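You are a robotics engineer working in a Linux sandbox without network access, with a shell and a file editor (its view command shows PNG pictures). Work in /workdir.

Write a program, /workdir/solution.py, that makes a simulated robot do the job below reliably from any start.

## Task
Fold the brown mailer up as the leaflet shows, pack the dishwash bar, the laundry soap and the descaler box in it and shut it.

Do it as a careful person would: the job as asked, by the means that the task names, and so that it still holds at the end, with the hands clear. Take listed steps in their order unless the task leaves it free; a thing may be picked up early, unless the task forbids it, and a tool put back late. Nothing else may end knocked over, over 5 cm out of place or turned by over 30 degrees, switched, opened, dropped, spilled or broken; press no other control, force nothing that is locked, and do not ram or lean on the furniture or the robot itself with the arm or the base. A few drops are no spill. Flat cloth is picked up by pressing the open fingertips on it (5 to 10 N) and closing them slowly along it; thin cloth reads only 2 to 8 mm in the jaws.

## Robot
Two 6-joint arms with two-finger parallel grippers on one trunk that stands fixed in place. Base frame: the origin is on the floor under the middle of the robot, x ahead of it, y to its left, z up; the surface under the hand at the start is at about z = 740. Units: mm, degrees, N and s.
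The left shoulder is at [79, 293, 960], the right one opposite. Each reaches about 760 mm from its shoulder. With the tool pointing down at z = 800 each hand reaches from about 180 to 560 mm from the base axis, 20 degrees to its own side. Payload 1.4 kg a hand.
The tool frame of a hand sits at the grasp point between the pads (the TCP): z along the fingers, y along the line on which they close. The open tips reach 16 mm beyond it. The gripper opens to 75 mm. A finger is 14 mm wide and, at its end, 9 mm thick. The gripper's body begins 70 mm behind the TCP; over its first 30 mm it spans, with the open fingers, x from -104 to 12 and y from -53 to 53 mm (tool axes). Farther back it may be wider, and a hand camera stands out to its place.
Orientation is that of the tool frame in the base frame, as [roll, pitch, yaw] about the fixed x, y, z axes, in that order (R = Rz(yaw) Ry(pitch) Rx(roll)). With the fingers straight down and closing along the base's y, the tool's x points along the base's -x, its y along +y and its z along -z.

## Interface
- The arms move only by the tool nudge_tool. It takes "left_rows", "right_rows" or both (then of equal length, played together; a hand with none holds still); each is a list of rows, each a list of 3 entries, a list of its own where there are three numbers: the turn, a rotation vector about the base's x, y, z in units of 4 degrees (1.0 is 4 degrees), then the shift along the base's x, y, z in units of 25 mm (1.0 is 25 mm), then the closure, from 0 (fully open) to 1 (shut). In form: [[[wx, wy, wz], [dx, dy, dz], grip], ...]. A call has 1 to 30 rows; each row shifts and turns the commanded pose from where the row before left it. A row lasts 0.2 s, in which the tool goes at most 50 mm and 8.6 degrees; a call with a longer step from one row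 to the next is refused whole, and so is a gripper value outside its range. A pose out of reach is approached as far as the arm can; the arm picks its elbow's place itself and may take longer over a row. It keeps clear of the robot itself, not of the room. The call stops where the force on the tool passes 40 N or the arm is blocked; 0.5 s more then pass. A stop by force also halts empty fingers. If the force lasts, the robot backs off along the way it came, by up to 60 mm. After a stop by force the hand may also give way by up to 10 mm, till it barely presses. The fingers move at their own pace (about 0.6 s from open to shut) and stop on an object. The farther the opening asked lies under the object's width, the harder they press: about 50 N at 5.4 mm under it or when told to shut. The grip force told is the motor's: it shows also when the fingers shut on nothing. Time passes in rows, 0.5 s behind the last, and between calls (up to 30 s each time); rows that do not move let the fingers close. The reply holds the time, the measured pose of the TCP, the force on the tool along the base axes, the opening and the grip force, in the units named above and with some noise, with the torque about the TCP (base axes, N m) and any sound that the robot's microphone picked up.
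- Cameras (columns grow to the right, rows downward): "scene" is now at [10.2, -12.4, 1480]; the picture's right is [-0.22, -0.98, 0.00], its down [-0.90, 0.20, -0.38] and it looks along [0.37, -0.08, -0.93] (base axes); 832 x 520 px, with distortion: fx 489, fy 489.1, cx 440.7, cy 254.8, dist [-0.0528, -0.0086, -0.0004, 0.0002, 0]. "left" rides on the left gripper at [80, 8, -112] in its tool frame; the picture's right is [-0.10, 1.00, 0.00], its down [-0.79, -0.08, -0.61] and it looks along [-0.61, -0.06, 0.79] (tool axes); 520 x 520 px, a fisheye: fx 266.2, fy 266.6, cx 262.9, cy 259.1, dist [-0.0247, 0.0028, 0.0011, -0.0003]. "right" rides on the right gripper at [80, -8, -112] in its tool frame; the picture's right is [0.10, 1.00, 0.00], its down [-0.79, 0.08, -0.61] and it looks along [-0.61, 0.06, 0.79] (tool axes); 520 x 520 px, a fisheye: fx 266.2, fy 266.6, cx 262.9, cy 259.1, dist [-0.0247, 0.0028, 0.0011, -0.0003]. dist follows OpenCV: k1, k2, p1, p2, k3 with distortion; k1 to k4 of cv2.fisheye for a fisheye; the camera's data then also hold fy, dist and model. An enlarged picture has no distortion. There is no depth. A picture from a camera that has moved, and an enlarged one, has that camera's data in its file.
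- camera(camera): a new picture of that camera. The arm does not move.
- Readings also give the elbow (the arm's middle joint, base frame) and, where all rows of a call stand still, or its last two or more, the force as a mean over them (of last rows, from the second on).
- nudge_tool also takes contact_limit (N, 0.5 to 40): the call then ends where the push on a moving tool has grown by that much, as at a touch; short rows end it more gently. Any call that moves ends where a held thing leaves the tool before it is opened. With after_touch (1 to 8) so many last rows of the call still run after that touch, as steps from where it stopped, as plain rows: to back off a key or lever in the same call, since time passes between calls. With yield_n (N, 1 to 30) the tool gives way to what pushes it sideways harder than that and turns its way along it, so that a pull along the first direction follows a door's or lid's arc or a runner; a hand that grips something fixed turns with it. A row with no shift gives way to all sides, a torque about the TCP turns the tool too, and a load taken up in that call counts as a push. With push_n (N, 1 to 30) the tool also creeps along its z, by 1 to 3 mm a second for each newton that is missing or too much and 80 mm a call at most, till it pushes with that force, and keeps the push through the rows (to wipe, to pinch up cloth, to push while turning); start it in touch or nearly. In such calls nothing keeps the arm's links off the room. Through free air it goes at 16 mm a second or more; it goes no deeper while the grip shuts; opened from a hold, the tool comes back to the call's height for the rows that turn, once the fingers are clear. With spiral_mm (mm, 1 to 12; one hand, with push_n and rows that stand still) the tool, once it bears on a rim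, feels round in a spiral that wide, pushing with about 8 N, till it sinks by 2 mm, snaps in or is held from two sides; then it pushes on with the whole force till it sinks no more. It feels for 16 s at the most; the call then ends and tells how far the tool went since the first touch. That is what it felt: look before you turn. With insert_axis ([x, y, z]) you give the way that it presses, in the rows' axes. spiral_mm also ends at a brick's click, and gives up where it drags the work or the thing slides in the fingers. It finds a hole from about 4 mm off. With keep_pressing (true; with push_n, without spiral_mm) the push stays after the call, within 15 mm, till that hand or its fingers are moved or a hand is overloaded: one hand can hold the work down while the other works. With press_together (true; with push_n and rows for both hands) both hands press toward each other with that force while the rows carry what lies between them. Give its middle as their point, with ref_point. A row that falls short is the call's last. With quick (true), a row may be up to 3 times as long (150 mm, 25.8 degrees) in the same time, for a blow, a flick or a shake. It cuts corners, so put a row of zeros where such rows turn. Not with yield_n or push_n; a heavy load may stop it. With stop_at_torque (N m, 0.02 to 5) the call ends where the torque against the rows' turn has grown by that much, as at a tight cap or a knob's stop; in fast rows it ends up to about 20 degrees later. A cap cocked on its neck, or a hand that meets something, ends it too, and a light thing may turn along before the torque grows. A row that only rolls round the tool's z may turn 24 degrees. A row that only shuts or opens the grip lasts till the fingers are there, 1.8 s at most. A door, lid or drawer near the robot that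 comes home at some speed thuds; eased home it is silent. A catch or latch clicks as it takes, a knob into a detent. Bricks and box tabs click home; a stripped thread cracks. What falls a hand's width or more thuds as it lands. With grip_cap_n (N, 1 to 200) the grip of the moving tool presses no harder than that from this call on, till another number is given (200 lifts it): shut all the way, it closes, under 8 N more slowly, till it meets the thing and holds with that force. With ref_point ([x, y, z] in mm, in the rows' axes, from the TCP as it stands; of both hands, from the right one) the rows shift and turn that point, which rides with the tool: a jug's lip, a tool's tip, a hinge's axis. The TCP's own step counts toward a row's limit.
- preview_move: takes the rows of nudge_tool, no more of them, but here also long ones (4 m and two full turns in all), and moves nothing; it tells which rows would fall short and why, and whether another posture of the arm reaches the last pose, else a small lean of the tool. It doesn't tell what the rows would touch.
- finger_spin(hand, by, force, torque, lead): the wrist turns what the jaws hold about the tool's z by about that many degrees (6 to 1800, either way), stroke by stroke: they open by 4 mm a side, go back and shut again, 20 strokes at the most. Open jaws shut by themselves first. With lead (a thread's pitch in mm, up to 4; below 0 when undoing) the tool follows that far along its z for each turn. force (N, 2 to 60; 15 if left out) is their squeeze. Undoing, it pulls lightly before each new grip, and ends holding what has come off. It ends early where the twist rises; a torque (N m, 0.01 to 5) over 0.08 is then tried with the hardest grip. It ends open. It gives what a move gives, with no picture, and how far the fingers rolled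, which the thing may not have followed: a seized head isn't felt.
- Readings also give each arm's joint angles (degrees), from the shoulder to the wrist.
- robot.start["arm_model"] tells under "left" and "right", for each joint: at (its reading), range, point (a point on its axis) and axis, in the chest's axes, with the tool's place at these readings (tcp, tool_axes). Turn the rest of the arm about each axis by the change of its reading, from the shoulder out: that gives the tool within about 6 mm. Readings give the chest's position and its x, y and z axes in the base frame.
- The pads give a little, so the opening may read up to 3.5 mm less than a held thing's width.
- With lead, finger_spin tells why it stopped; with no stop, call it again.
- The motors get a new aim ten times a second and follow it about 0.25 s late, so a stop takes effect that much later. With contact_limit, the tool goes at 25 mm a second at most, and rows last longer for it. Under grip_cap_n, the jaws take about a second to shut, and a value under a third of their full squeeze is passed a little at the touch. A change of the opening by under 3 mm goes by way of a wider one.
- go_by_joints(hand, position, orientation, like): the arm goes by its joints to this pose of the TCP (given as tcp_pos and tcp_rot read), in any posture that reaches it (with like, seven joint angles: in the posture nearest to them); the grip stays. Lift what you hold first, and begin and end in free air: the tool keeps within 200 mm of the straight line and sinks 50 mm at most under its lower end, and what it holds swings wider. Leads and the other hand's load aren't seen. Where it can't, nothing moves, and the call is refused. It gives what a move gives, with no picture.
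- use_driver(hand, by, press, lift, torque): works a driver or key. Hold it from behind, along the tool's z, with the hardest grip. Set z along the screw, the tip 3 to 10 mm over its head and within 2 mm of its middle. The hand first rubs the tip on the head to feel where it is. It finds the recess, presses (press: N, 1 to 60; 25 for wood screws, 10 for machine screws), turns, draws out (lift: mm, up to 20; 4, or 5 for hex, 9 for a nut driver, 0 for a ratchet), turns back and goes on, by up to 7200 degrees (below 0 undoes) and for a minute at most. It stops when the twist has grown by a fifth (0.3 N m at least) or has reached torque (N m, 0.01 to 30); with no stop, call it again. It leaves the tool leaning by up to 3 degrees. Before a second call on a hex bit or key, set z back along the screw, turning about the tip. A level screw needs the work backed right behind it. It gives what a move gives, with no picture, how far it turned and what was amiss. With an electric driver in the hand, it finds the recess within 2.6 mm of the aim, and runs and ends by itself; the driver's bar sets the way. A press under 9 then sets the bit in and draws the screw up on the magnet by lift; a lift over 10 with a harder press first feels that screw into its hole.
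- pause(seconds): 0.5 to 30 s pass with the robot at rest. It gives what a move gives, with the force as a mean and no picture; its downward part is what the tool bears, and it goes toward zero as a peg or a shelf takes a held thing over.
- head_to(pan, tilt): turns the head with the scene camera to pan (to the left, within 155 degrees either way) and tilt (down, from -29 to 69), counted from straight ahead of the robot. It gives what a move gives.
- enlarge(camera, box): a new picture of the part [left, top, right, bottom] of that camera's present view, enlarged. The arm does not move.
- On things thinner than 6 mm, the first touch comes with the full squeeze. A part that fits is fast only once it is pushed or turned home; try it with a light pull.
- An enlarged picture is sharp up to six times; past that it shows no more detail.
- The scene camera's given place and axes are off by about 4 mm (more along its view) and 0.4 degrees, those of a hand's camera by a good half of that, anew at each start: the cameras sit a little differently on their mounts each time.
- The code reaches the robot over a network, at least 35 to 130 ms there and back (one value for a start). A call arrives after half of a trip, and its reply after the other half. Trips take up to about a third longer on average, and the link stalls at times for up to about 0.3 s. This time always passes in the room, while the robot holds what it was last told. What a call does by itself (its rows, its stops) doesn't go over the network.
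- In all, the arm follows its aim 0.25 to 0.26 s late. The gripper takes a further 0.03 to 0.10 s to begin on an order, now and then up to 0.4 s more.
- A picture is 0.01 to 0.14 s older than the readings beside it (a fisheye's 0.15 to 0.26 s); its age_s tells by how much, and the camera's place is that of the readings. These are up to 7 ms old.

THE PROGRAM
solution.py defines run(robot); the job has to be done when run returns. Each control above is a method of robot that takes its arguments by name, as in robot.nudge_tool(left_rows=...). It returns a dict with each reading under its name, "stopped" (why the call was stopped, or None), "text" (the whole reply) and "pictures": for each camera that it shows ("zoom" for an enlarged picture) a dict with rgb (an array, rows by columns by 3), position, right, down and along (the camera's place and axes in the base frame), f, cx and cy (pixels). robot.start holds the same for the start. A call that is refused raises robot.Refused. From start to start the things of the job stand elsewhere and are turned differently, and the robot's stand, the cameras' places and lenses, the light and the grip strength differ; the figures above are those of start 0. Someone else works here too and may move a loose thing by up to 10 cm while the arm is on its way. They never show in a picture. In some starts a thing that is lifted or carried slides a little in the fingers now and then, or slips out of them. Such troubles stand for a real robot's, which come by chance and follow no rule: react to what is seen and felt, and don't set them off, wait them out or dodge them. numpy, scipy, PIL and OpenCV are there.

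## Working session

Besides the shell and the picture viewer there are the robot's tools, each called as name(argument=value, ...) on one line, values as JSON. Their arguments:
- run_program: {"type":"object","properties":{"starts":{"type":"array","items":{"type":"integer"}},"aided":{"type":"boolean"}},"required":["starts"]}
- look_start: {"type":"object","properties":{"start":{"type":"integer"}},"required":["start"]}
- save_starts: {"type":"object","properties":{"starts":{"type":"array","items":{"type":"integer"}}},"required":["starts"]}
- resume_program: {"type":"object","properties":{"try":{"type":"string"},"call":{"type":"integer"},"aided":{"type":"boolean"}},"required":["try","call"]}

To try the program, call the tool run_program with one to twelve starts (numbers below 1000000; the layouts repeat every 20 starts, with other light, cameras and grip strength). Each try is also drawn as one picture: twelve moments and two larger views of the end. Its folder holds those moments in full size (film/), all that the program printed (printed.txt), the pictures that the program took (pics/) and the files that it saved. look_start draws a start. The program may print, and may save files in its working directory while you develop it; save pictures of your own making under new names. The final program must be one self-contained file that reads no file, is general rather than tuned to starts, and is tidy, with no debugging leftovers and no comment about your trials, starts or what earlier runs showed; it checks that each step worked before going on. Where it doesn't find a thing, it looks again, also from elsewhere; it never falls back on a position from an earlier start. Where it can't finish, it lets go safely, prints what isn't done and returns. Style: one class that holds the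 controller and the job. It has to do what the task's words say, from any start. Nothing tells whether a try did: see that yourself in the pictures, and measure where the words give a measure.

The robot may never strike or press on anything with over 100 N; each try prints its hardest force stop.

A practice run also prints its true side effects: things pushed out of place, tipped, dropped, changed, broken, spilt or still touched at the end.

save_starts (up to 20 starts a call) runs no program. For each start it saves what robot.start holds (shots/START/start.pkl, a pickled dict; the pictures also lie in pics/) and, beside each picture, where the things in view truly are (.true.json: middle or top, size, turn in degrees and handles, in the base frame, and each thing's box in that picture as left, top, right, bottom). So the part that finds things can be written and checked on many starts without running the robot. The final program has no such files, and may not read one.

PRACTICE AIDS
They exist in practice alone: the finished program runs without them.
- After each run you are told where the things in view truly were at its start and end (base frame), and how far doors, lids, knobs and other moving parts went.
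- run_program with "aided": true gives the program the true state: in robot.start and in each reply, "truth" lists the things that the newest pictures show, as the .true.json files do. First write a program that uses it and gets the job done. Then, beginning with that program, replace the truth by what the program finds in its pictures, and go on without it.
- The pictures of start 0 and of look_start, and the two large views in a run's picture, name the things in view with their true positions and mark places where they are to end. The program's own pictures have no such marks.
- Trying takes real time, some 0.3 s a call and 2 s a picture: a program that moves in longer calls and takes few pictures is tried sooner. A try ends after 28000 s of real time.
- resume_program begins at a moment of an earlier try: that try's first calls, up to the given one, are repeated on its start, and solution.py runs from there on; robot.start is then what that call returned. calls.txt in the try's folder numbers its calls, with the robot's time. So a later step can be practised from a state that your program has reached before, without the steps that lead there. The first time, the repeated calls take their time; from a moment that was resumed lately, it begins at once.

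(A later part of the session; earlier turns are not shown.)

```bash
cd /workdir && cat src/d_pack.py src/e_main.py dev/x1.py
```

```text
    # Packing

    def local(self, place):
        """A point of the base frame in the mailer's frame."""
        axes, origin = self.mailer_pose()
        return axes.T @ (place - origin)

    def seek_product(self, name):
        """Looks for a product with the scene camera, from several sides if need be."""
        self.park(*HANDS)
        found = find_product(self.view_of("scene"), name, (450, 50), 420)
        for pan, tilt in ((25, 56), (5, 66), (-35, 56), (-8, 60)):
            if found:
                break
            self.reading = self.robot.head_to(pan=pan, tilt=tilt)
            found = find_product(self.view_of("scene"), name, (450, 50), 420)
            self.reading = self.robot.head_to(pan=-8, tilt=60)
        if not found:
            raise RuntimeError(f"the {name} is not found")
        self.products[name] = found

    def in_box(self, name):
        return (np.abs(self.local(self.products[name][0])[:2]) < [85, 50]).all()

    def product_hold(self, name):
        """How to take a product: the tips' place, the tool's axes, its lean along the product and across it."""
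        place, angle = self.products[name]
        tips = self.local(place) * [1, 1, 0] + 7.5 * UP
        off_robot = turn(self.mailer_pose()[0][1], np.interp(place[0], [230, 260], [12, 0]))
        holds = []
        for spin in angle - self.state[20] + np.array([-90, 90]):
            for lean in (18, 28, 38):
                axes = off_robot @ attitude(spin, lean, spin + 90)
                try:
                    extra = self.lean_for("left", [(tips, axes), (tips + 45 * UP, axes)], heading(spin))
                except RuntimeError:
                    continue
                tilt = np.linalg.norm(turn_vector(extra))
                toward_shelf = place[1] > 230 and (self.mailer_pose()[0] @ axes[:, 0])[1] > 0.5
                holds.append((tilt + lean / 4 + 6 * toward_shelf, extra @ axes, lean, tilt))
        if not holds:
            raise RuntimeError(f"the {name} is out of reach")
        return (tips, *min(holds, key=lambda hold: hold[0])[1:])

    def draw_nearer(self, name):
        """Hooks a fingertip behind a product that is too far off to be grasped, and draws it in."""
        tips, axes, _, _ = self.product_hold(name)
        away = axes[:, 1] * [1, 1, 0] * np.sign(axes[:, 1] @ self.from_shoulder("left", tips * [1, 1, 0] + 220 * UP))
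        away /= np.linalg.norm(away)
        behind = tips + (PRODUCTS[name][1] / 2 + 13) * away + 3 * UP
        axes = self.lean_for("left", [(behind, axes), (behind + 40 * UP, axes)], away) @ axes
        self.go("left", (behind + 40 * UP, axes, 1.0), (behind + 10 * UP, axes), step=25)
        behind[2] = self.touch_down("left", behind - 3 * UP, axes, 9) + 4
        self.go("left", (behind, axes), (behind - 70 * away, axes), step=12); self.note('drawn', 'left')
        self.go("left", (behind - 60 * away, axes), (behind - 60 * away + 45 * UP, axes), step=25)
        self.products[name] = (self.products[name][0] - 60 * self.mailer_pose()[0] @ away, self.products[name][1])

    def take_product(self, name):
        """Picks a product up across its width; gives the tool's lean along it."""
        self.frame = {}
        for _ in range(8):
            tips, axes, lean, tilt = self.product_hold(name)
            over = tips + (45 + tilt) * UP
            self.travel("left", over, self.leaning("left", [over], axes), 0.1,
                        130 if np.linalg.norm(self.where("left")[0] - tips) > 130 else 45)
            before = self.products[name][0]
            found = find_product(self.view_of("left"), name, before, 150); self.note('seen %s %d' % (found, tilt), 'left')
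            if found is None:
                self.seek_product(name)
                continue
            self.products[name] = found
            if np.linalg.norm(found[0] - before) > 20:
                continue
            tips, axes, lean, tilt = self.product_hold(name)
            if tilt > 11:
                self.draw_nearer(name)
                continue
            self.go("left", (tips + 25 * UP, axes), (tips + 14 * UP, axes), step=25)
            tips[2] += 33 * abs(axes[2, 1])
            self.go("left", (tips + 4 * UP, axes), step=12)
            tips[2] = self.touch_down("left", tips - 4 * UP, axes, 8) + 2.5 - 10 * abs(axes[2, 1])
            self.go("left", (tips, axes))
            self.go("left", (tips, axes, 1.0), grip_cap_n=30); self.note('took', 'left')
            self.go("left", (tips + 40 * UP, axes), step=20)
            if self.holds(name):
                return lean
            self.go("left", (tips + 3 * UP, axes), (tips + 3 * UP, axes, 0.1), (tips + 45 * UP, axes), grip_cap_n=200)
        raise RuntimeError(f"the {name} could not be taken")

    def holds(self, name):
        return abs(self.reading["left_gripper_width"] - PRODUCTS[name][1]) < 6

    def pack(self):
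        """Lays the nearest loose product in the box, the hand leaning away from the nearer side wall."""
        loose = [name for name in PRODUCTS if name not in self.packed]
        name = min(loose, key=lambda n: np.linalg.norm(self.from_shoulder("left", self.local(self.products[n][0]))))
        self.seek_product(name)
        if not self.in_box(name):
            x = SLOTS[len(self.packed)]
            axes = turn([0, 1, 0], -x / 6) @ attitude(0, self.take_product(name))
            spot = np.array([x, -3, 6 + abs(x) / 16])
            self.travel("left", spot + 95 * UP, axes, None, 110)
            self.look("left", slack=40); self.note('over', 'left')
            if not self.holds(name):
                raise RuntimeError(f"the {name} has slipped out of the jaws")
            aside = np.array([-12 * (abs(x) < 20), 0, 0])
            self.follow("left", [Way(spot + aside + 62 * UP, axes)], near=2.5)
            spot[:2] = self.aimed("left")[:2]
            self.go("left", (spot + 10 * UP, axes), step=18)
            spot[2] = self.touch_down("left", spot + 4 * UP, axes, 18) + 1.5
            self.go("left", (spot, axes), (spot - 1.2 * aside, axes), step=12); self.note('down', 'left')
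            self.go("left", (*self.where("left"), 1 - (PRODUCTS[name][1] + 5) / 75), grip_cap_n=200)
            self.rise("left", 110)
            self.seek_product(name); self.note('lies %s' % ((self.local(self.products[name][0]), self.products[name][1] - self.state[20]),))
            if not self.in_box(name):
                raise RuntimeError(f"the {name} is not in the box")
        self.packed.append(name)

    # Shutting

    def hold_front_wall(self, x, lean=20):
        """Grasps the front wall with the left hand; gives the tips' place and the tool's axes."""
        def place(angle):
            return hinge("front", x, {})[0] + 44 * swing(np.array([0, -1, 0]), UP, angle)[0]

        axes = self.leaning("left", [place(80), place(80) + 60 * UP], attitude(-90, lean, 0))
        self.travel("left", place(80) + 55 * UP, axes, 0.4)
        self.look("left", loose={"front": 6})
        axes = turn([1, 0, 0], 90 - self.angles["front"]) @ axes
        return self.grasp("left", place(self.angles["front"]), axes, "front wall"), axes

    def raise_lid(self):
        """Swings the lid up and forward with a finger under its right edge."""
        self.go("left", Way(*self.hold_front_wall(-30), None, -8 * UP))
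        axes = attitude(0, 50, 180)

        def way(angle, x=76, force=2.0):
            root, out, up = hinge("lid", x, self.angles)
            direction, onward = swing(out, up, angle)
            return Way(root + 95 * direction - 9 * onward, axes, 1.0, force * onward)

        first = self.angles["lid"] - 20
        self.travel("right", way(first, 150).tips + 60 * UP, axes, 1.0, 150)
        self.look("right", loose={"lid": 8})
        self.go("right", way(first, 150, 0), way(first, 76, 0), step=25); self.note('under', 'right')
        self.go("right", *map(way, np.linspace(first, 14, 8)[1:]), step=25); self.note('lid', 'right')
        self.reading = self.robot.pause(seconds=5)
        self.go("right", *(way(a, 76, 0) for a in (-10, -30)), way(-30, 150, 0), step=25); self.note('rest', 'right')
        self.let_go("left")
        self.angles["lid"] = -3.0

    def on_tuck(self, lid, tuck, x, depth, outside=0.0):
        """A point that far from the tuck's crease and outside it, and the tuck's axes, at these angles."""
        axes, origin = panel_frames({**self.angles, "lid": lid, "tuck": tuck})["tuck"]
        return origin + axes @ [x, 258.5 + depth, -outside], axes

    def bend_tuck(self):
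        """Grasps the upright tuck and tilts it well past square, while the left hand holds the box."""
        def way(lid, tuck, grip=None, depth=32, push=0.0):
            tips, axes = self.on_tuck(lid, tuck, 64, depth)
            return Way(tips, axes @ turn([1, 0, 0], -90) @ attitude(90, -9, 0), grip, push * swing(heading(90), UP, -lid)[0])

        self.go("left", Way(*self.hold_front_wall(-62, 45), None, np.array([0, -2, -8])))
        self.travel("right", *way(self.angles["lid"], 12, 0.3, 70)[:3], 258)
        self.look("right", loose={"lid": 6, "tuck": 6})
        self.grasp("right", *way(self.angles["lid"], 5)[:2], "tuck")
        for lid, tuck in ((-8, 25), (-14, 50), (-22, 75), (-30, 100), (-40, 120)):
            self.go("right", way(lid, tuck, push=3), step=20); self.note('bend', 'right')
        self.reading = self.robot.pause(seconds=4)
        self.go("right", way(-25, 100), way(-10, 80), way(2, 68), step=20); self.note('bent', 'right')
        self.go("right", way(2, 68, 0.6), way(-5, 64, 0.6, 85), way(0, 30, 0.6, 90)); self.note('left', 'right')
        self.park("right")
        self.let_go("left")
        self.angles.update({"lid": -10.0, "tuck": 66.0})

    def tuck_in(self):
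        """Steers the tuck, and with it the lid, behind the front wall with a fingertip."""
        tool = turn([0, 1, 0], -15) @ attitude(-90, 22, 90)

        def way(lid, tuck, outside=3.0, force=0.0):
            tips, axes = self.on_tuck(lid, tuck, 0, 36, outside)
            return Way(tips, tool, 1.0, force * axes[:, 2])

        lid, tuck = self.angles["lid"], self.angles["tuck"]
        tool = self.lean_for("left", [way(lid, tuck, 30), way(66, 106)], np.array([1, 0, 0])) @ tool
        self.travel("left", *way(lid, tuck, 30)[:3], 240)
        self.look("left", loose={"lid": 6, "tuck": 6})
        lid, tuck = self.angles["lid"], self.angles["tuck"]
        self.go("left", way(lid, tuck, 12), way(lid, tuck), step=15); self.note('on', 'left')
        ways = [way(lid + share * (45 - lid), tuck + share**0.5 * (84 - tuck), 3, 1.5) for share in np.linspace(0.1, 1, 10)]
        self.follow("left", ways, 2, 15, 4, (0, 1, 1))
        self.mark('arc')
        stop, axes = np.array([0, 82, 0.0]), turn([0, 1, 0], 15) @ attitude(90, 10, 270)
        self.travel("right", stop + 80 * UP, axes, 1.0, 150)
        self.go("right", (stop + 12 * UP, axes))
        stop[2] = self.touch_down("right", stop, axes)
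        self.go("right", Way(stop, axes, None, np.array([0, -4, -12])), step=12); self.note('stop', 'right')
        ways = [way(lid, tuck, 3, 3) for lid, tuck in ((48, 92), (52, 100), (57, 106), (62, 108), (67, 107), (71, 105))]
        self.follow("left", ways, 1, 10, 2.5, (0, 1, 1))
        self.mark('in')
        self.go("left", way(71, 100, 6), way(70, 98, 20)); self.note('off', 'left')
        self.rise("right", 150)
        self.park("right")
        self.angles.update({"lid": 71.0, "tuck": 98.0})

    def press_lid(self):
        """Presses the lid home with a fingertip near its front."""
        def way(lid, above=2.0, force=0.0):
            axes, origin = panel_frames({**self.angles, "lid": lid})["lid"]
            return Way(origin + axes @ [0, 240, -above], tool, 1.0, force * axes[:, 2])

        tool = turn([0, 1, 0], -15) @ attitude(-90, 10, 90)
        self.rise("left", 140)
        self.go("left", way(self.angles["lid"], 25)); self.note('over', 'left')
        for lid in (72, 78, 84, 90):
            self.go("left", way(lid, 2, 5), step=10); self.note('shut', 'left')
        self.press("left", 12, 6)
        self.reading = self.robot.pause(seconds=10); self.note('shut', 'left')
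        self.rise("left", 110); self.note('free', 'left')
        self.angles.update({"lid": 90.0, "tuck": 90.0})

    # The job

    def steps(self):
        """The steps in their order: what each does, how, the crease angles it aims at, and the least that will do."""
        steps = [(f"crease the {hand} wing", partial(self.crease_wing, hand), {f"{hand} wing": 92}, 80)
                 for hand in HANDS[::-1]]
        steps += [("fold up the back wall", self.raise_back_wall, {"back": 78, "lid": -78}, 68),
                  ("start the front wall", self.start_front_wall, {"front": 40}, 24),
                  ("fold up the front wall", self.raise_front_wall, {"front": 88}, 80)]
        steps += [(f"fold in the {hand} {end} ear", partial(self.fold_ear, hand, end), {f"{hand} {end} ear": 92}, 84)
                  for hand in HANDS for end in ("front", "back")]
        for hand, stand, finish in (("right", self.stand_first_side, self.finish_first_side),
                                    ("left", self.stand_second_side, self.finish_second_side)):
            steps += [(f"fold up the {hand} wall", stand, {f"{hand} outer": 42}, 28),
                      (f"roll and lock the {hand} wall", finish, {f"{hand} outer": 90, f"{hand} top": 85, f"{hand} inner": 95}, None)]
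        steps += [(f"pack the {which} product", self.pack, {}, None) for which in ("first", "second", "third")]
        steps += [("raise the lid", self.raise_lid, {"lid": -5}, -20),
                  ("fold the tuck", self.bend_tuck, {"tuck": 68}, 55),
                  ("put the tuck in", self.tuck_in, {"lid": 73, "tuck": 100}, 64),
                  ("shut the lid", self.press_lid, {"lid": 90, "tuck": 90}, 86)]
        return steps

    def attempt(self, step, goal, least):
        """Does a step, and again if need be, until the first crease of its goal is seen at the least angle.

        A step without such an angle has to get through its own checks.
        """
        for _ in range(4):
            before, trouble = {name: self.angles.get(name, 0.0) for name in goal}, None
            try:
                step()
            except (RuntimeError, self.robot.Refused) as error:
                trouble = error; self.note('! %s' % error, *HANDS)
                self.get_clear()
            self.inspect(*({name: before[name] + share * (goal[name] - before[name]) for name in goal}
                           for share in (0, 0.33, 0.67, 1) if goal))
            if trouble is None if least is None else self.angles.get(next(iter(goal)), 0.0) >= least:
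                return
        raise RuntimeError(trouble or "the card does not stay folded")

    def do_job(self):
        left_to_do = self.steps()
        try:
            self.get_ready()
            while left_to_do:
                self.attempt(*left_to_do[0][1:])
                del left_to_do[0]
        except (RuntimeError, self.robot.Refused) as trouble:
            print(f"Stopped because {trouble}. Not done: {', '.join(step[0] for step in left_to_do)}.")
            self.get_clear()
        else:
            print("The mailer is folded, packed and shut.")
STEPS='wr wl z start front lfe lbe rfe rbe stood right second left p1 p2 p3 lid tuck tucked shut'.split()
import sys
LOUD=ARGS.get('loud','').split(','); LAST=ARGS.get('last','shut')
def main(d):
    d.quiet=('look','touch'); d.hush=True
    if not d.key: d.get_ready(); d.mark('ready')
    at=d.key.split(':')[1] if d.key else 'ready'
    for tag,step in list(zip(STEPS,d.steps()))[STEPS.index(at)+1 if at!='ready' else 0:STEPS.index(LAST)+1]:
        d.hush=tag not in LOUD; d.tag=tag
        d.attempt(*step[1:]); d.mark(tag)
```

```bash
cd /workdir && cat src/dev.py build.py dry.py ed.py notes.py tmp/pr.py tmp/p2.py
```

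```text
    def note(self,*a): pass
import pickle, base64, zlib
np.set_printoptions(precision=1,suppress=True,linewidth=220)
I=lambda v: ','.join(str(int(round(x))) for x in v)
class Spy:
    def __init__(s,robot,n0=0): s.r=robot; s.n=n0; s.start=robot.start; s.Refused=robot.Refused; s.truth={}; s.log=[]; s.eat(robot.start)
    def eat(s,r):
        for t in r.get('truth',[]): s.truth[t['name']]=dict(t,n=s.n)
    def __getattr__(s,k):
        def f(**kw):
            r=getattr(s.r,k)(**kw); s.n+=1; s.eat(r); s.log.append((s.n,k,{a:b for a,b in r.items() if a not in('pictures','arm_model')}))
            if r.get('stopped'): open('notes.txt','a').write(f"STOP {s.n} {r['stopped'][:200]}\n"); print('(stop',s.n,'slid' if 'left the tool' in r['stopped'] else r['stopped'][11:50],end=') ')
            for l in r['text'].split('\n'):
                if 'out of reach' in l: print('(SHORT',s.n,l[:5],l[l.find('(row'):][:90],end=') ')
                if 'sound' in l.lower() or 'click' in l or 'thud' in l: print('(',s.n,l[:60],end=') ')
            return r
        return f
def draw(view,pose,angles,fit=None,k=1.5):
    im=cv2.resize(np.asarray(view['rgb']),None,fx=k,fy=k,interpolation=cv2.INTER_CUBIC); F=panel_frames(angles)
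    for n,(V,_,_) in RIMS.items():
        r,o=F[n]; u=(project(view,(V@r.T+o)@pose[0].T+pose[1])+.5)*k-.5
        cv2.polylines(im,[np.round(np.clip(u,-4000,4000)*8).astype(np.int32)],True,(0,255,255),1,cv2.LINE_AA,3)
    if fit:
        for p,g,l in zip(fit['pixels'],fit['good'],fit['lit']):
            if l: cv2.circle(im,tuple(np.round((p+.5)*k-.5).astype(int).tolist()),1,(0,0,255) if g else (255,0,0),-1)
    return im
KEEP=('state','covariance','angles','aim','grip','frame','mount','tip_shift')
class Dev(MailerPacker):
    def __init__(s,robot,saved=None):
        if saved is None: super().__init__(Spy(robot)); return
        D=pickle.loads(zlib.decompress(base64.b64decode(saved))); s.robot=Spy(robot,D.pop('n')); s.reading=D.pop('reading'); s.robot.start=dict(robot.start,arm_model=D.pop('arm_model')); s.__dict__.update(D)
    def mark(s,name):
        D={k:v for k,v in s.__dict__.items() if k not in('robot','reading')}; D.update(n=s.robot.n,arm_model=s.robot.start['arm_model'],reading={k:v for k,v in s.reading.items() if k not in('pictures','truth','text')})
        open(f'mark_{name}.txt','w').write(f'{s.robot.n} '+base64.b64encode(zlib.compress(pickle.dumps(D))).decode()); s.summary(name)
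    def summary(s,name):
        T=s.true_angles(); keys={'wr':['right wing'],'wl':['left wing'],'z':['back','lid'],'start':['front'],'front':['front'],'lfe':['left front ear'],'lbe':['left back ear'],'rfe':['right front ear'],'rbe':['right back ear','back','front'],'stood':['right outer','front'],'right':['right top','right inner'],'second':['left outer'],'left':['left top','left inner'],'lid':['lid'],'tuck':['tuck'],'tucked':['lid'],'shut':['lid']}.get(name,[])
        print(f'[{name}',s.robot.n,*['%.0f/%.0f'%(s.angles.get(k,0),T.get(k,-1)) for k in keys],end='] ' if s.hush else ']\n'); open('notes.txt','a').write(f'MARK {name} {s.robot.n} {s.tr(True)}\n')
    last={}; tag=''

    def tr(s,full=False):
        T=s.robot.truth; M=T.get('brown mailer',{}); now={''.join(w[0] for w in n.split()[2:]):round(t['now']) for n,t in T.items() if 'now' in t}
        now['M']=(*map(round,M.get('centre',[0,0])[:2]),round(M.get('yaw',0)),M.get('tilt'))
        A=' '.join(f'{k}={v}'.replace(', ',',') for k,v in now.items() if (v if full else v!=s.last.get(k,0))); s.last=now
        return A
    quiet=()
    def note(s,tag,*hands):
        if tag[0]=='!': print('\n',s.robot.n,s.tag,tag); tag=tag[:20]
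        if tag.split()[0] in s.quiet or s.hush:
            open('notes.txt','a').write(' '.join(map(str,s.line(tag,hands)))+'\n'); return
        print(*s.line(tag,hands))
    hush=False
    def line(s,tag,hands):
        return (s.robot.n,tag,*[f"{h[0]}:{I(s.where(h)[0])} lag{I(s.lag(h))} F{I(s.mailer_pose()[0].T@s.reading[h+'_contact_force'])} w{s.reading[h+'_gripper_width']}" for h in hands],s.tr())
    cheat=False
    def true_angles(s):
        N={'front':'front wall','back':'back wall','lid':'lid','tuck':'tuck'}
        for h in HANDS: N.update({f'{h} back ear':f'{h} back ear',f'{h} front ear':f'{h} front ear',f'{h} wing':f'{h} lid wing',f'{h} outer':f'{h} outer wall',f'{h} top':f'{h} wall top',f'{h} inner':f'{h} inner wall'})
        return {k:s.a(v) for k,v in N.items() if s.a(v) is not None}
    def absorb(s,camera,view,slack,loose=None,others=()):
        if s.cheat: s.angles.update(s.true_angles()); loose={n:1. for n in s.angles}
        p=s.mailer_pose(); A=dict(s.angles); f=super().absorb(camera,view,slack,loose,others)
        pickle.dump(({k:v for k,v in view.items() if k not in('light','brown','red','busy','black')},p,A,f,s.true_angles(),s.robot.truth.get('brown mailer')),open(f'v{s.robot.n:03d}.pkl','wb'))
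        if f is None: print('(nofit',s.robot.n,camera[0],end=') '); cv2.imwrite(f'f{s.robot.n:03d}.jpg',draw(view,p,A)[...,::-1]); return f
        cv2.imwrite(f'f{s.robot.n:03d}.jpg',draw(view,f['pose'],f['angles'],f)[...,::-1])
        print(file=open('notes.txt','a') if 'look' in s.quiet else None,*('  look',s.robot.n,camera,f['found'],'%.2f'%f['share'],'M',I(s.state[18:]),' '.join(''.join(w[0] for w in n.split())+'=%.0f'%a for n,a in s.angles.items() if a)))
        return f
    def touch_down(s,hand,place,axes,depth=15.):
        z=super().touch_down(hand,place,axes,depth)
        if 'touch' not in s.quiet: print('  touch',hand,np.array(place,float),'%.1f'%(z-place[2]),'lean %.0f'%np.degrees(np.arccos(-axes[2,2])),'Fz',s.reading[hand+'_contact_force'][2])
        return z
    def find_fingertips(s,hand,view):
        r=super().find_fingertips(hand,view)
        if not r: print('(notips',hand,end=') ')
        return r
    def shot(s,P=(0,0,40),half=200):
        v=s.view_of('scene'); R,t=s.mailer_pose(); c=R@np.array(P,float)+t
        s.enlarged('scene',v,[c+[0,half,0],c-[0,half,0]],0)
    def send(s,poses,step=45.,restarts=4,moving=None,**o):
        r=super().send(poses,step,restarts,moving,**o); W={}
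        for h in HANDS:
            R,t=s.frame.get(h) or s.mailer_pose(); a,p=s.offset_pose(h,s.aim[h],1); W[h]=(s.where(h)[0],R.T@(p+a@TIP-t))
        s.robot.log[-1][2]['where']=W; return r
    def inspect(s,*o):
        super().inspect(*o); T=s.true_angles(); bad={n:(round(a),round(T[n])) for n,a in s.angles.items() if abs(a-T.get(n,a))>4 and not(a>70 and n[-3:] in('top','ner','ear') and abs(a-T[n])<15)}
        if bad: open('notes.txt','a').write(f'inspect {s.robot.n} seen/true {bad}\n')
    def a(s,n): return s.robot.truth.get('brown mailer '+n,{}).get('now')
    def done(s): pickle.dump(s.robot.log,open('log.pkl','wb'))
import sys,glob,os
# build.py experiment [run:mark ...]
s=''.join(open(f).read() for f in sorted(glob.glob('src/[a-x]_*.py')))+open('src/dev.py').read()
saved={}
ARGS=dict(a.split('=') for a in sys.argv[2:] if '=' in a)
for a in sys.argv[2:]:
    if '=' in a: continue
    r,m=a.split(':'); run=sorted(glob.glob(f'runs/{r}*'))[0]; n,b=open(f'{run}/mark_{m}.txt').read().split(); saved[a]=b; print('resume',os.path.basename(run),n)
s+=f'\nSAVED={saved!r}\nARGS={ARGS!r}\n'+open(f'dev/{sys.argv[1]}.py').read()+'''
def run(robot):
    key=None
    if SAVED:
        def off(k):
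            r=pickle.loads(zlib.decompress(base64.b64decode(SAVED[k])))['reading']
            return abs(r['t']-robot.start['t'])+sum(np.abs(np.array(r[h+'_tcp_pos'])-robot.start[h+'_tcp_pos']).sum() for h in HANDS)
        key=min(SAVED,key=off)
    d=Dev(robot,SAVED.get(key)); d.key=key
    try: main(d)
    except RuntimeError as e: print('GAVE UP',e); d.note('end',*HANDS)
    finally: d.done()
'''
open('solution.py','w').write(s); compile(s,'s','exec')
# dry run of solution.py (dev build) with an ideal arm and no sight
import coll,sys,os,pickle,zlib,base64,runpy,numpy as np,traceback
from scipy.spatial.transform import Rotation as Rot
G=runpy.run_path('/workdir/solution.py'); G=G['run'].__globals__
os.makedirs('/tmp/dry',exist_ok=True); os.chdir('/tmp/dry')
S=pickle.load(open('/workdir/shots/14/start.pkl','rb'))
LIMIT=int(sys.argv[1]) if len(sys.argv)>1 else 32
class Fake:
    Refused=Exception
    def __init__(s): s.start=S
    def nudge_tool(s,**kw):
        d=s.d; r=dict(d.reading); r.update(stopped=None,text=''); d.clicks+=1; n=0
        n=len(kw.get('left_rows') or kw['right_rows']); pose={h:d.read_pose(h) for h in('left','right')}; worst=(999,); bad={}
        for k in range(n):
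            for h in pose:
                rows=kw.get(h+'_rows')
                if not rows: continue
                R,p=pose[h]; w,t,g=rows[k]
                assert np.linalg.norm(w)*4<8.6 and np.linalg.norm(t)*25<50 and -1e-9<=g<=1+1e-9,(w,t,g)
                R=Rot.from_rotvec(np.array(w)*4,degrees=True).as_matrix()@R; p=p+25*np.array(t); pose[h]=R,p
                if k%2==1 or k==n-1:
                    q,m=d.inverse(h,(R,p))
                    if m>1: bad[h]=('row',k,p.round(),q.round(),round(m,1))
                    r[h+'_joint angles']=list(np.insert(q,2,0)); d.reading=dict(r)
                r[h+'_tcp_pos']=p; r[h+'_tcp_rot']=Rot.from_matrix(R).as_euler('xyz',degrees=True); r[h+'_gripper_width']=max(75*(1-g),Dry.w); r[h+'_contact_force']=np.zeros(3)
            if k%2==1 or k==n-1: worst=min(worst,coll.clearance(S['arm_model'],*[np.array(r[h+'_joint angles'])[coll.J] for h in pose],*[r[h+'_gripper_width'] for h in pose])+(k,))
        for h in pose:
            R,p=pose[h]; c=min(np.hypot(max(q[0][0]-171,0),max(q[0][2]-828,0))-q[1] for q in coll.hand_spheres(R,p+16*R[:,2],r[h+'_gripper_width'],h))
            if c<18 and kw.get(h+'_rows'): bad[h+' plate']=round(c)
        where=[f.name+str(f.lineno) for f in traceback.extract_stack() if f.name not in('<module>','main','go','move','send','f','nudge_tool','attempt')]
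        if bad: print('   DRY reach',bad,where)
        if worst[0]<LIMIT-8: print('   DRY near',worst,where)
        r['t']=round(r['t']+.2*n+.6,1); return r
    def pause(s,seconds): return s.d.reading
    def head_to(s,**k): return s.d.reading
G['find_product']=lambda v,n,c,s:Dry.me.products[n]
class Dry(G['Dev']):
    def view_of(s,*a): Dry.me=s
    def take_product(s,n): Dry.w=G['PRODUCTS'][n][1]; s.took=n; return super().take_product(n)
    def hold_front_wall(s,*a): Dry.w=8.; return super().hold_front_wall(*a)
    w=8.
    def look(s,*a,**k): return {'share':1}
    def move(s,paths,step=45.,**o):
        A=s.__dict__.setdefault('cmd',{h:(s.inverse(h,s.aim[h])[0],s.grip[h]) for h in s.aim}); worst=(999,)
        for k,st in enumerate(zip(*paths.values())):
            for h,w in zip(paths,st):
                w=G['Way'](*w); f=None if w.force is None else s.mailer_pose()[0]@w.force
                A[h]=(s.inverse(h,s.offset_pose(h,s.to_base(h,w.tips,w.axes),-1,f))[0],A[h][1] if w.grip is None else w.grip)
            worst=min(worst,coll.clearance(S['arm_model'],A['left'][0],A['right'][0],75*(1-A['left'][1]),75*(1-A['right'][1]))+(k,))
        if worst[0]<LIMIT: print('   DRY aims near',worst,[f.name for f in traceback.extract_stack() if f.name not in('<module>','main','go','move','attempt')])
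        return super().move({h:[G['Way'](*w)._replace(force=None) for w in p] for h,p in paths.items()},step,**o)
    def send(s,poses,*a,**k):
        if traceback.extract_stack()[-2].name!='move': s.__dict__.pop('cmd',None)
        return super().send(poses,*a,**k)
    def press(s,h,f,seconds=1,*a,**k): assert seconds<=6 and 1<=f<=30,(f,seconds)
    def inspect(s,*o):
        s.park('left','right')
    def shot(s,*a,**k): pass
    def a(s,n): return 80.
    def note(s,*a): pass
    def mark(s,n): pass
    def lag(s,h): return s.where(h)[0]
    def touch_down(s,h,p,a,depth=9): s.go(h,(p,a)); return p[2]
    def find_mailer(s): s.state[18:]=TRUE['brown mailer']
    def seek_product(s,n):
        s.park('left','right'); s.products[n]=(np.array([*TRUE[n][:2],752.]),TRUE[n][2])
    def in_box(s,n): return s.__dict__.get('took')==n
    def draw_nearer(s,n): print('   draw',n,s.products[n][0],s.product_hold(n)[2:]); super().draw_nearer(n)
    def find_fingertips(s,*a): return True
    def absorb(s,*a): return {}
    def attempt(s,step,goal,least):
        try: step()
        except RuntimeError as e: print('   GAVE UP',s.tag,e,[f.name+str(f.lineno) for f in traceback.extract_tb(e.__traceback__)[1:]])
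        s.park('left','right'); s.angles.update(goal)
import json,glob
if G['SAVED']:
  for key,b in G['SAVED'].items():
    f=Fake(); d=Dry(f,b); f.d=d; d.key=key; d.aim={h:d.read_pose(h) for h in d.aim}; print('dry',key); G['main'](d)
else:
  for k in map(int,sys.argv[2:]):
    TRUE={}; S=pickle.load(open(f'/workdir/shots/{k}/start.pkl','rb')); print('start',k)
    for fn in glob.glob(f'/workdir/shots/{k}/pics/*.true.json'):
        D=json.load(open(fn))
        for t in (D if isinstance(D,list) else D.get('things',D)): TRUE[t['name']]=t['centre'][:2]+[t['yaw']] if 'centre' in t and 'yaw' in t else None
    f=Fake(); d=Dry(f); f.d=d; d.key=None
    try: G['main'](d)
    except RuntimeError as e: print('GAVE UP',e,[f.name for f in traceback.extract_tb(e.__traceback__)[1:]])
class Ed:
    def __init__(s,f): s.f=f; s.s=open(f).read()
    def r(s,a,b,n=1):
        assert s.s.count(a)>=1,('missing',a); assert n==0 or s.s.count(a)==n,('count',s.s.count(a),a); s.s=s.s.replace(a,b); return s
    def cut(s,a,b,new):
        i=s.s.index(a); j=s.s.index(b,i) if b else len(s.s); s.s=s.s[:i]+new+s.s[j:]; return s
    def w(s): open(s.f,'w').write(s.s)
import sys,glob,re
run=sorted(glob.glob(f'runs/{sys.argv[1]}*start{sys.argv[2]}'))[0]; a,b=int(sys.argv[3]),int(sys.argv[4]); pat=sys.argv[5] if len(sys.argv)>5 else '.'
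for l in open(run+'/notes.txt'):
    m=re.search(r'\d+',re.sub(r'^MARK \w+','',l))
    if m and a<=int(m[0])<=b and re.search(pat,l):
        if l.startswith('  look') and pat=='.': l=' '.join(l.split()[:7])+'\n'
        print(l[:230],end='')
import pickle,sys,glob,numpy as np
# true product places in the mailer's frame whenever they change
run=sorted(glob.glob(f'runs/{sys.argv[1]}*start{sys.argv[2]}'))[0]; last={}; M=None
for i,k,r in pickle.load(open(run+'/log.pkl','rb')):
    T={t['name']:t for t in r.get('truth',[])}; M=T.get('brown mailer',M)
    for n in('descaler box','laundry soap','dishwash bar'):
        if n in T and M:
            a=np.radians(M['yaw']); d=np.array(T[n]['centre'])-[*M['centre'][:2],740]; p=np.array([d[0]*np.cos(a)+d[1]*np.sin(a),d[1]*np.cos(a)-d[0]*np.sin(a),d[2]])
            if abs(p[0])<110 and abs(p[1])<70 and p[2]<30 and np.abs(p-last.get(n,999)).max()>2: print(i,n[:4],p.round().astype(int),round((T[n]['yaw']-M['yaw'])%180),end=' | '); last[n]=p
print()
import sys; sys.path.insert(0,'/workdir')
from plan import *
for pl in ((342,-93,-102),(352,-80,-106),(362,-80,-100)):
  place(*pl); print(pl,end=' ')
  for y,spin in ((-25,-20),(-25,-35),(-10,-20),(-10,-35),(-10,-45)):
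    ws=[]
    for a,r in ((4,152),(5,122),(25,117),(50,112),(88,112)):
      root,out,up=hinge('right outer',y,{}); d,o=swing(out,up,a); ws.append(Way(root+r*d-4*o,attitude(spin,np.interp(a,[20,60],[35,25]),180),1.))
    print((y,spin),min(plate('right',w) for w in ws),int(all(P.reaches('right',*w[:2]) for w in ws)),round(min(min(s[0][2]-s[1] for s in coll.hand_spheres(w.axes,w.tips,0,'right') if s[2]!='fin') for w in ws)),end=' | ')
  print()
```

```bash
cd /workdir && cat plan.py coll.py; python3 tmp/p2.py; python3 notes.py 113 0 20 75 'look|MARK'
```

```text
# offline posture checks in the mailer's frame
import pickle,glob,numpy as np,coll
G={}; exec(''.join(open(f).read() for f in sorted(glob.glob('/workdir/src/[a-x]_*.py'))),G); globals().update({k:v for k,v in G.items() if not k.startswith('__')})
np.set_printoptions(precision=0,suppress=True,linewidth=200)
S=pickle.load(open('/workdir/shots/14/start.pkl','rb'))
class R: start=S
P=MailerPacker(R); MODEL=S['arm_model']
def place(x,y,yaw): P.state[18:]=x,y,yaw
def joints(h,tips,axes): return P.inverse(h,P.to_base(h,tips,axes),margin=0)[0]
def arms(l,r):
    l,r=Way(*l),Way(*r); w=lambda a: 75*(1-(1 if a.grip is None else a.grip))
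    return coll.clearance(MODEL,joints('left',l.tips,l.axes),joints('right',r.tips,r.axes),w(l),w(r))
def _fill(n):
    o=np.array(PANELS[n][3],np.float32); lo,hi=o.min(0),o.max(0)
    g=[(x,y,0) for x in np.arange(lo[0],hi[0],5) for y in np.arange(lo[1],hi[1],5) if cv2.pointPolygonTest(o,(float(x),float(y)),False)>=0]
    return np.vstack([np.array(g).reshape(-1,3),RIMS[n][0]])
FILL={n:_fill(n) for n in PANELS}
def card(h,way,angles,skip=(),near=14):
    way=Way(*way); w=75*(1-(1 if way.grip is None else way.grip)); tips=np.array(way.tips,float)
    Sp=[s for s in coll.hand_spheres(way.axes,tips,w,h) if (tips-s[0])@way.axes[:,2]>near]
    a=np.array([s[0] for s in Sp]); r=np.array([s[1] for s in Sp]); best=(999,)
    for n,(Rr,o) in panel_frames(angles).items():
        if n in skip: continue
        D=np.linalg.norm(a[:,None]-(FILL[n]@Rr.T+o)[None],axis=2).min(1)-r-1.5; i=D.argmin()
        best=min(best,(round(D[i]),Sp[i][2],n))
    return best
def plate(h,way):
    way=Way(*way); ax,p=P.to_base(h,way.tips,way.axes); w=75*(1-(1 if way.grip is None else way.grip))
    return round(min(np.hypot(max(s[0][0]-171,0),max(s[0][2]-828,0))-s[1] for s in coll.hand_spheres(ax,p+16*ax[:,2],w,h)))

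def aimj(h,w):
    w=Way(*w); f=None if w.force is None else P.mailer_pose()[0]@w.force
    return P.inverse(h,P.offset_pose(h,P.to_base(h,w.tips,w.axes),-1,f))[0]
def width(w): w=Way(*w); return 75*(1-(1 if w.grip is None else w.grip))
def arms2(l,r): return coll.clearance(MODEL,aimj('left',l),aimj('right',r),width(l),width(r))
import numpy as np
from scipy.spatial.transform import Rotation as Rot
J=[0,1,3,4,5,6]
def turn(a,d): a=np.array(a,float); return Rot.from_rotvec(a/np.linalg.norm(a)*d,degrees=True).as_matrix()
def chain(model,q):
    R,t=np.eye(3),np.array([0,0,960.]); P=[];A=[]
    for i,a in zip(J,q):
        p,ax=np.array(model['point'][i]),model['axis'][i]; P.append(R@p+t); A.append(R@ax)
        r=turn(ax,a-model['at'][i]); R,t=R@r,t+R@(p-r@p)
    return P,A,R@np.array(model['tool_axes']).T,R@model['tcp']+t
def seg(a,b,r,name,n=None):
    n=n or max(2,int(np.linalg.norm(b-a)/8)+1); return [(a+(b-a)*f,r,name) for f in np.linspace(0,1,n)]
def hand_spheres(R,tip,w,h):
    T=lambda x,y,z: tip+R@np.array([x,y,-z]); S=[]
    S+=seg(T(-46,0,110),T(-46,0,200),29,'cyl')
    b=40+13*w/75
    for x in (-92,-70,-46,-22,0): S+=seg(T(x,-b+13,93),T(x,b-13,93),13,'body')
    sy=8 if h=='left' else -8
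    S+=seg(T(84,sy,138),T(84,sy,138),20,'cam',1)+seg(T(-20,0,150),T(70,sy,148),9,'arm')
    for s in(-1,1):
        S+=seg(T(1,s*(w/2+2),3),T(0,s*(w/2+4),28),4,'fin')+seg(T(0,s*(w/2+4),28),T(-4,s*(w/2+12),68),8,'fin')+seg(T(-12,s*(w/2+3),18),T(-88,s*(w/2+12),72),6,'slant')
    return S
def spheres(model,q,w,h):
    P,A,R,p=chain(model,q); tip=p+16*R[:,2]; S=hand_spheres(R,tip,w,h)
    S+=seg(P[2],P[3],32,'fore')+seg(P[3]-A[3]*15,P[3]+A[3]*15,33,'j4')+seg(P[3],P[4],28,'l4')
    u=(P[4]-P[5]); u=A[4]*np.sign(u@A[4]); S+=seg(P[4]-u*40,P[4]+u*12,31,'j5')
    return np.array([s[0] for s in S]),np.array([s[1] for s in S]),[s[2] for s in S]
def clearance(models,ql,qr,wl,wr):
    a,ra,na=spheres(models['left'],ql,wl,'left'); b,rb,nb=spheres(models['right'],qr,wr,'right')
    D=np.linalg.norm(a[:,None]-b[None],axis=2)-ra[:,None]-rb[None]; i,j=np.unravel_index(D.argmin(),D.shape)
    return round(D.min()),na[i],nb[j]
if __name__=='__main__':
    import pickle,glob
    M=pickle.load(open('shots/14/start.pkl','rb'))['arm_model']
    for f in sorted(glob.glob('runs/*/log.pkl')):
        L=pickle.load(open(f,'rb')); best=(999,)
        for e in L:
            i,r=e[0],e[-1]
            if not isinstance(r,dict) or 'left_joint angles' not in r: continue
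            q=[np.array(r[h+'_joint angles'])[J] for h in('left','right')]
            if np.linalg.norm(np.array(r['left_tcp_pos'])-r['right_tcp_pos'])>330: continue
            c=clearance(M,*q,r['left_gripper_width'],r['right_gripper_width'])
            if 'meet the other' in r.get('text',''): print(f[5:16],i,'MEET',c)
            elif c<best: best=c+(i,)
        if best[0]<25: print(f[5:16],'free',best)
(342, -93, -102) (-25, -20) 25 1 13 | (-25, -35) 38 1 12 | (-10, -20) 28 1 13 | (-10, -35) 43 1 12 | (-10, -45) 54 1 11 | 
(352, -80, -106) (-25, -20) 25 1 13 | (-25, -35) 37 1 12 | (-10, -20) 26 1 13 | (-10, -35) 39 1 12 | (-10, -45) 49 1 11 | 
(362, -80, -100) (-25, -20) 34 1 13 | (-25, -35) 50 1 12 | (-10, -20) 44 1 13 | (-10, -35) 60 1 12 | (-10, -45) 72 1 11 | 
  look 23 left 215 0.97 M 270,-115,-77 
  look 25 left 184 0.95 M 270,-115,-77 
  look 27 left 205 0.95 M 270,-117,-77 
MARK ready 29 M=(272,-117,-77,0)
  look 32 right 164 0.99 M 270,-115,-77 
  look 40 right 155 0.97 M 283,-126,-69 
  look 43 right 186 0.97 M 284,-128,-70 
  look 51 right 153 0.97 M 289,-133,-67 
  look 54 right 186 0.98 M 290,-134,-68 
  look 62 right 165 0.98 M 296,-135,-65 
  look 65 right 180 0.98 M 296,-136,-66 
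  look 74 right 172 0.97 M 308,-137,-61 
```

```bash
cd /workdir && cat lg.py; for s in 0 1 2 3; do echo start $s; python3 notes.py 113 $s 27 90 'look|MARK' | cut -c1-60 | head -12; done; python3 lg.py 113 0 32 52
```

```text
import pickle,sys,glob,numpy as np
from scipy.spatial.transform import Rotation as Rot
np.set_printoptions(precision=1,suppress=True,linewidth=220)
run=sorted(glob.glob('runs/*'))[-1] if sys.argv[1]=='last' else sorted(glob.glob(f'runs/{sys.argv[1]}*'))[0]
L=pickle.load(open(run+'/log.pkl','rb')); h=sys.argv[2]; a,b=int(sys.argv[3]),int(sys.argv[4])
M=None
for i,tag,r in L:
    for t in r.get('truth',[]):
        if t['name']=='brown mailer': M=t
    if not a<=i<=b or h+'_tcp_pos' not in r: continue
    MR=Rot.from_euler('z',M['yaw'],degrees=True).as_matrix(); MO=np.r_[M['centre'][:2],740]
    R=Rot.from_euler('xyz',r[h+'_tcp_rot'],degrees=True).as_matrix(); p=np.array(r[h+'_tcp_pos'])
    A={''.join(w[0] for w in t['name'].split()[2:]):t['now'] for t in r.get('truth',[]) if abs(t.get('now',0))>.25}
    W=r.get('where',{}).get(h)
    print(i,r['t'],*(('aim',W[1],'tip',W[0]) if W else ('read',MR.T@(p+16*R[:,2]-MO))),'F',MR.T@r[h+'_contact_force'],'w',r[h+'_gripper_width'],M['centre'][:2],M['yaw'],A,(r['stopped'] or '')[:30])
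start 0
  look 27 left 205 0.95 M 270,-117,-77 
MARK ready 29 M=(272,-117,-77,0)
  look 32 right 164 0.99 M 270,-115,-77 
  look 40 right 155 0.97 M 283,-126,-69 
  look 43 right 186 0.97 M 284,-128,-70 
  look 51 right 153 0.97 M 289,-133,-67 
  look 54 right 186 0.98 M 290,-134,-68 
  look 62 right 165 0.98 M 296,-135,-65 
  look 65 right 180 0.98 M 296,-136,-66 
  look 74 right 172 0.97 M 308,-137,-61 
  look 83 right 110 0.92 M 308,-139,-61 rw=-0
start 1
  look 27 left 194 0.98 M 222,-179,-94 
MARK ready 29 M=(221,-178,-94,0)
  look 32 right 144 0.99 M 222,-178,-94 
  look 41 right 166 0.97 M 296,-159,-68 
  look 44 right 174 0.98 M 297,-161,-68 
  look 53 right 169 0.97 M 305,-159,-64 
  look 63 right 103 0.93 M 306,-159,-64 rw=-0
  look 81 scene 315 0.84 M 305,-162,-64 rw=95
MARK wr 81 rlw=94 M=(302,-162,-64,0)
  look 88 left 135 0.96 M 304,-159,-64 rw=95 lw=0
start 2
  look 27 left 202 0.95 M 327,-85,-100 
MARK ready 29 M=(325,-84,-100,0)
  look 32 right 143 0.99 M 327,-83,-100 
  look 40 right 165 0.98 M 323,-88,-70 
  look 43 right 184 0.97 M 326,-90,-70 
  look 52 right 173 0.97 M 322,-94,-63 
  look 61 right 107 0.91 M 324,-94,-63 rw=-0
  look 79 scene 316 0.81 M 322,-95,-63 rw=95
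MARK wr 79 rlw=95 M=(321,-95,-62,0)
  look 86 left 149 0.98 M 324,-94,-63 rw=96 lw=1
start 3
  look 27 left 209 0.97 M 283,-111,-84 
MARK ready 29 M=(286,-107,-83,0)
  look 32 right 159 0.99 M 282,-110,-84 
  look 42 right 186 0.97 M 302,-87,-65 
  look 45 right 188 0.97 M 303,-89,-65 
  look 55 right 179 0.97 M 311,-85,-62 
  look 64 right 114 0.98 M 312,-85,-62 rw=-0
  look 82 scene 301 0.82 M 311,-87,-62 rw=96
MARK wr 82 rlw=96 M=(315,-83,-62,0)
  look 89 left 140 0.97 M 311,-85,-62 rw=96 lw=1
```

```bash
cd /workdir && for h in left right; do python3 lg.py 113_start0 $h 33 62 | cut -c1-150; done
```

```text
33 40.5 aim [-135.   98.   15.] tip [-133.1   99.3   14.9] F [-0.2 -0.5  0.6] w 0.2 [272.0, -117.0] -77.0 {} 
34 41.5 aim [-135.   98.   -0.] tip [-134.6   98.7    2.1] F [-2.1 -1.9  7.8] w 0.2 [272.0, -117.0] -77.0 {} 
35 42.4 aim [-135.   98.   -0.] tip [-134.5   98.6    2.2] F [ 0.  -1.2  6.8] w 0.2 [272.0, -117.0] -77.0 {} 
36 44.4 aim [-129.8   94.4   -1.1] tip [-132.4   96.3    2.4] F [-2.4  0.9  7.1] w 0.2 [279.0, -120.0] -74.0 {} 
37 45.4 aim [-124.2   88.2   -1.1] tip [-129.8   93.     2.2] F [-3.4  1.7  7.5] w 0.2 [285.0, -125.0] -71.0 {} 
38 46.2 aim [-121.5   85.2   -1.1] tip [-128.    90.8    2.4] F [-4.7  1.9  7. ] w 0.2 [287.0, -128.0] -70.0 {} 
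39 47.8 aim [-128.    90.8   72.4] tip [-130.2   91.9   71.9] F [-1.  -1.3 -0.4] w 0.2 [287.0, -128.0] -70.0 {} 
41 48.8 aim [-135.   98.   73.] tip [-136.1   98.3   74.1] F [ 1.4  1.6 -0.5] w 0.2 [287.0, -128.0] -70.0 {} 
42 49.8 aim [-135.   98.   73.] tip [-136.3   98.5   73.8] F [ 0.  -0.2  0.1] w 0.2 [287.0, -128.0] -70.0 {} 
44 51.0 aim [-135.   98.   15.] tip [-135.3   98.4   17.4] F [ 0.3 -0.2  1.7] w 0.2 [287.0, -128.0] -70.0 {} 
45 51.9 aim [-135.   98.    0.] tip [-135.6   97.8    2.6] F [-1.2 -0.7  4.3] w 0.2 [287.0, -128.0] -70.0 {} 
46 52.9 aim [-135.   98.    0.] tip [-135.6   97.8    2.6] F [-2.7 -0.8  3.8] w 0.2 [287.0, -128.0] -70.0 {} 
47 54.9 aim [-129.8   98.    -0.6] tip [-134.1   96.9    2.7] F [-2.7  1.   5.2] w 0.2 [291.0, -130.0] -68.0 {} 
48 55.9 aim [-124.5   95.7   -0.7] tip [-132.8   96.     2.6] F [-4.8  0.6  4.9] w 0.2 [293.0, -132.0] -68.0 {} 
49 56.7 aim [-120.9   94.4   -0.7] tip [-127.8   94.9    2.9] F [-3.6 -0.7  3.2] w 0.2 [292.0, -135.0] -68.0 {} 
50 58.3 aim [-127.8   94.9   72.9] tip [-129.5   95.7   71.8] F [2.1 1.4 0. ] w 0.2 [292.0, -135.0] -68.0 {} 
52 59.2 aim [-135.   98.   73.] tip [-135.6   98.1   71.7] F [ 2.   1.8 -0.1] w 0.2 [292.0, -135.0] -68.0 {} 
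53 60.2 aim [-135.   98.   73.] tip [-135.7   97.9   71.5] F [1.2 0.8 0.2] w 0.2 [292.0, -135.0] -68.0 {} 
55 61.3 aim [-135.   98.   15.] tip [-134.6   99.6   16. ] F [-1.  -1.5  0.8] w 0.2 [292.0, -135.0] -68.0 {} 
56 62.3 aim [-135.   98.    0.] tip [-136.    98.6    2.6] F [-1.2  1.2  5.6] w 0.2 [292.0, -135.0] -68.0 {} 
57 63.3 aim [-135.   98.    0.] tip [-136.    98.6    2.7] F [-0.3  0.9  4.6] w 0.2 [292.0, -135.0] -68.0 {} 
58 64.7 aim [-133.6   99.6   -0.7] tip [-135.4   99.     2.6] F [-1.8 -1.   3.9] w 0.2 [295.0, -136.0] -67.0 {} 
59 65.7 aim [-131.6   97.6   -0.7] tip [-134.4   97.5    2.5] F [-0.6  1.3  5. ] w 0.2 [297.0, -137.0] -66.0 {} 
60 66.5 aim [-130.7   96.7   -0.7] tip [-134.1   97.2    2.4] F [-2.2  0.4  5.1] w 0.2 [298.0, -137.0] -66.0 {} 
61 68.2 aim [-134.1   97.2   72.4] tip [-135.9   97.3   72.7] F [-3.2 -1.8  0.1] w 0.2 [298.0, -137.0] -66.0 {} 
33 40.5 aim [135.  98.  15.] tip [133.2  99.7  15.2] F [ 0.3 -0.1  0.6] w 0.1 [272.0, -117.0] -77.0 {} 
34 41.5 aim [135.  98.  15.] tip [133.3  99.6  15.3] F [0.1 0.2 1.5] w 0.1 [272.0, -117.0] -77.0 {} 
35 42.4 aim [135.  98.  -0.] tip [133.4  98.1   3.4] F [ 0.1 -2.2  7.1] w 0.1 [272.0, -117.0] -77.0 {} 
36 44.4 aim [133.2 159.2  -0.1] tip [132.8 156.2   2.4] F [ 0.7 -3.   1.2] w 0.1 [279.0, -120.0] -74.0 {} 
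37 45.4 aim [130.5 177.5  -0.4] tip [130.7 168.9   2.4] F [ 0.1 -4.3  1.6] w 0.1 [285.0, -125.0] -71.0 {} 
38 46.2 aim [130.  181.5  -0.4] tip [130.7 173.    2.3] F [ 0.3 -4.9  2.1] w 0.1 [287.0, -128.0] -70.0 {} 
39 47.8 aim [130.7 173.   72.3] tip [131.  171.7  74.1] F [ 0.5  3.8 -0.9] w 0.1 [287.0, -128.0] -70.0 {} 
41 48.8 aim [135.8 147.7  70.9] tip [136.1 146.3  72.3] F [ 0.1  1.8 -0.7] w 0.1 [287.0, -128.0] -70.0 {} 
42 49.8 aim [135.  98.  73.] tip [135.   98.5  73.4] F [-0.   3.2 -0.1] w 0.1 [287.0, -128.0] -70.0 {} 
44 51.0 aim [135.  98.  15.] tip [134.6  97.7  14.4] F [-1.2 -1.9  1.3] w 0.1 [287.0, -128.0] -70.0 {} 
45 51.9 aim [135.  98.  15.] tip [134.7  97.4  14.4] F [-0.2 -0.3  0.5] w 0.1 [287.0, -128.0] -70.0 {} 
46 52.9 aim [135.  98.   0.] tip [134.7  97.5   2.4] F [-0.6 -1.8  4.7] w 0.1 [287.0, -128.0] -70.0 {} 
47 54.9 aim [138.1 138.1  -1.2] tip [135.8 125.4   2.8] F [-1.1 -6.   3.5] w 0.1 [291.0, -130.0] -68.0 {} 
48 55.9 aim [138.9 157.4  -1.4] tip [138.9 156.6   1.4] F [ 0.5 -3.2  0.5] w 0.1 [293.0, -132.0] -68.0 {} 
49 56.7 aim [137.7 151.3  -1.3] tip [138.9 155.6   1. ] F [1.3 3.9 3. ] w 0.1 [292.0, -135.0] -68.0 {} 
50 58.3 aim [138.9 155.6  71. ] tip [138.7 154.9  69.9] F [-0.5 -0.8 -1.2] w 0.1 [292.0, -135.0] -68.0 {} 
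52 59.2 aim [138.5 147.8  71.2] tip [138.5 147.3  69.8] F [-0.5  0.9 -0.7] w 0.1 [292.0, -135.0] -68.0 {} 
53 60.2 aim [135.  98.  73.] tip [134.1  98.4  71.8] F [ 0.3  1.9 -0.3] w 0.1 [292.0, -135.0] -68.0 {} 
55 61.3 aim [135.  98.  15.] tip [134.3 100.5  17.9] F [-0.5 -0.2  0. ] w 0.1 [292.0, -135.0] -68.0 {} 
56 62.3 aim [135.  98.  15.] tip [134.3 100.4  18. ] F [ 0.3 -0.2 -0.4] w 0.1 [292.0, -135.0] -68.0 {} 
57 63.3 aim [135.  98.   0.] tip [134.4  99.    2.7] F [0.8 1.5 4.7] w 0.1 [292.0, -135.0] -68.0 {} 
58 64.7 aim [135.3 132.2  -0.9] tip [132.4 122.5   3. ] F [-0.5 -5.6  2.7] w 0.1 [295.0, -136.0] -67.0 {} 
59 65.7 aim [135.7 147.7  -1.1] tip [133.2 134.9   3. ] F [-0.8 -5.1  3.2] w 0.1 [297.0, -137.0] -66.0 {} 
60 66.5 aim [135.9 151.5  -1.2] tip [133.3 140.2   3. ] F [-1.4 -6.8  3.5] w 0.1 [298.0, -137.0] -66.0 {} 
61 68.2 aim [133.3 140.2  73. ] tip [131.6 139.3  71.4] F [ 0.8  0.1 -0.9] w 0.1 [298.0, -137.0] -66.0 {} 
```

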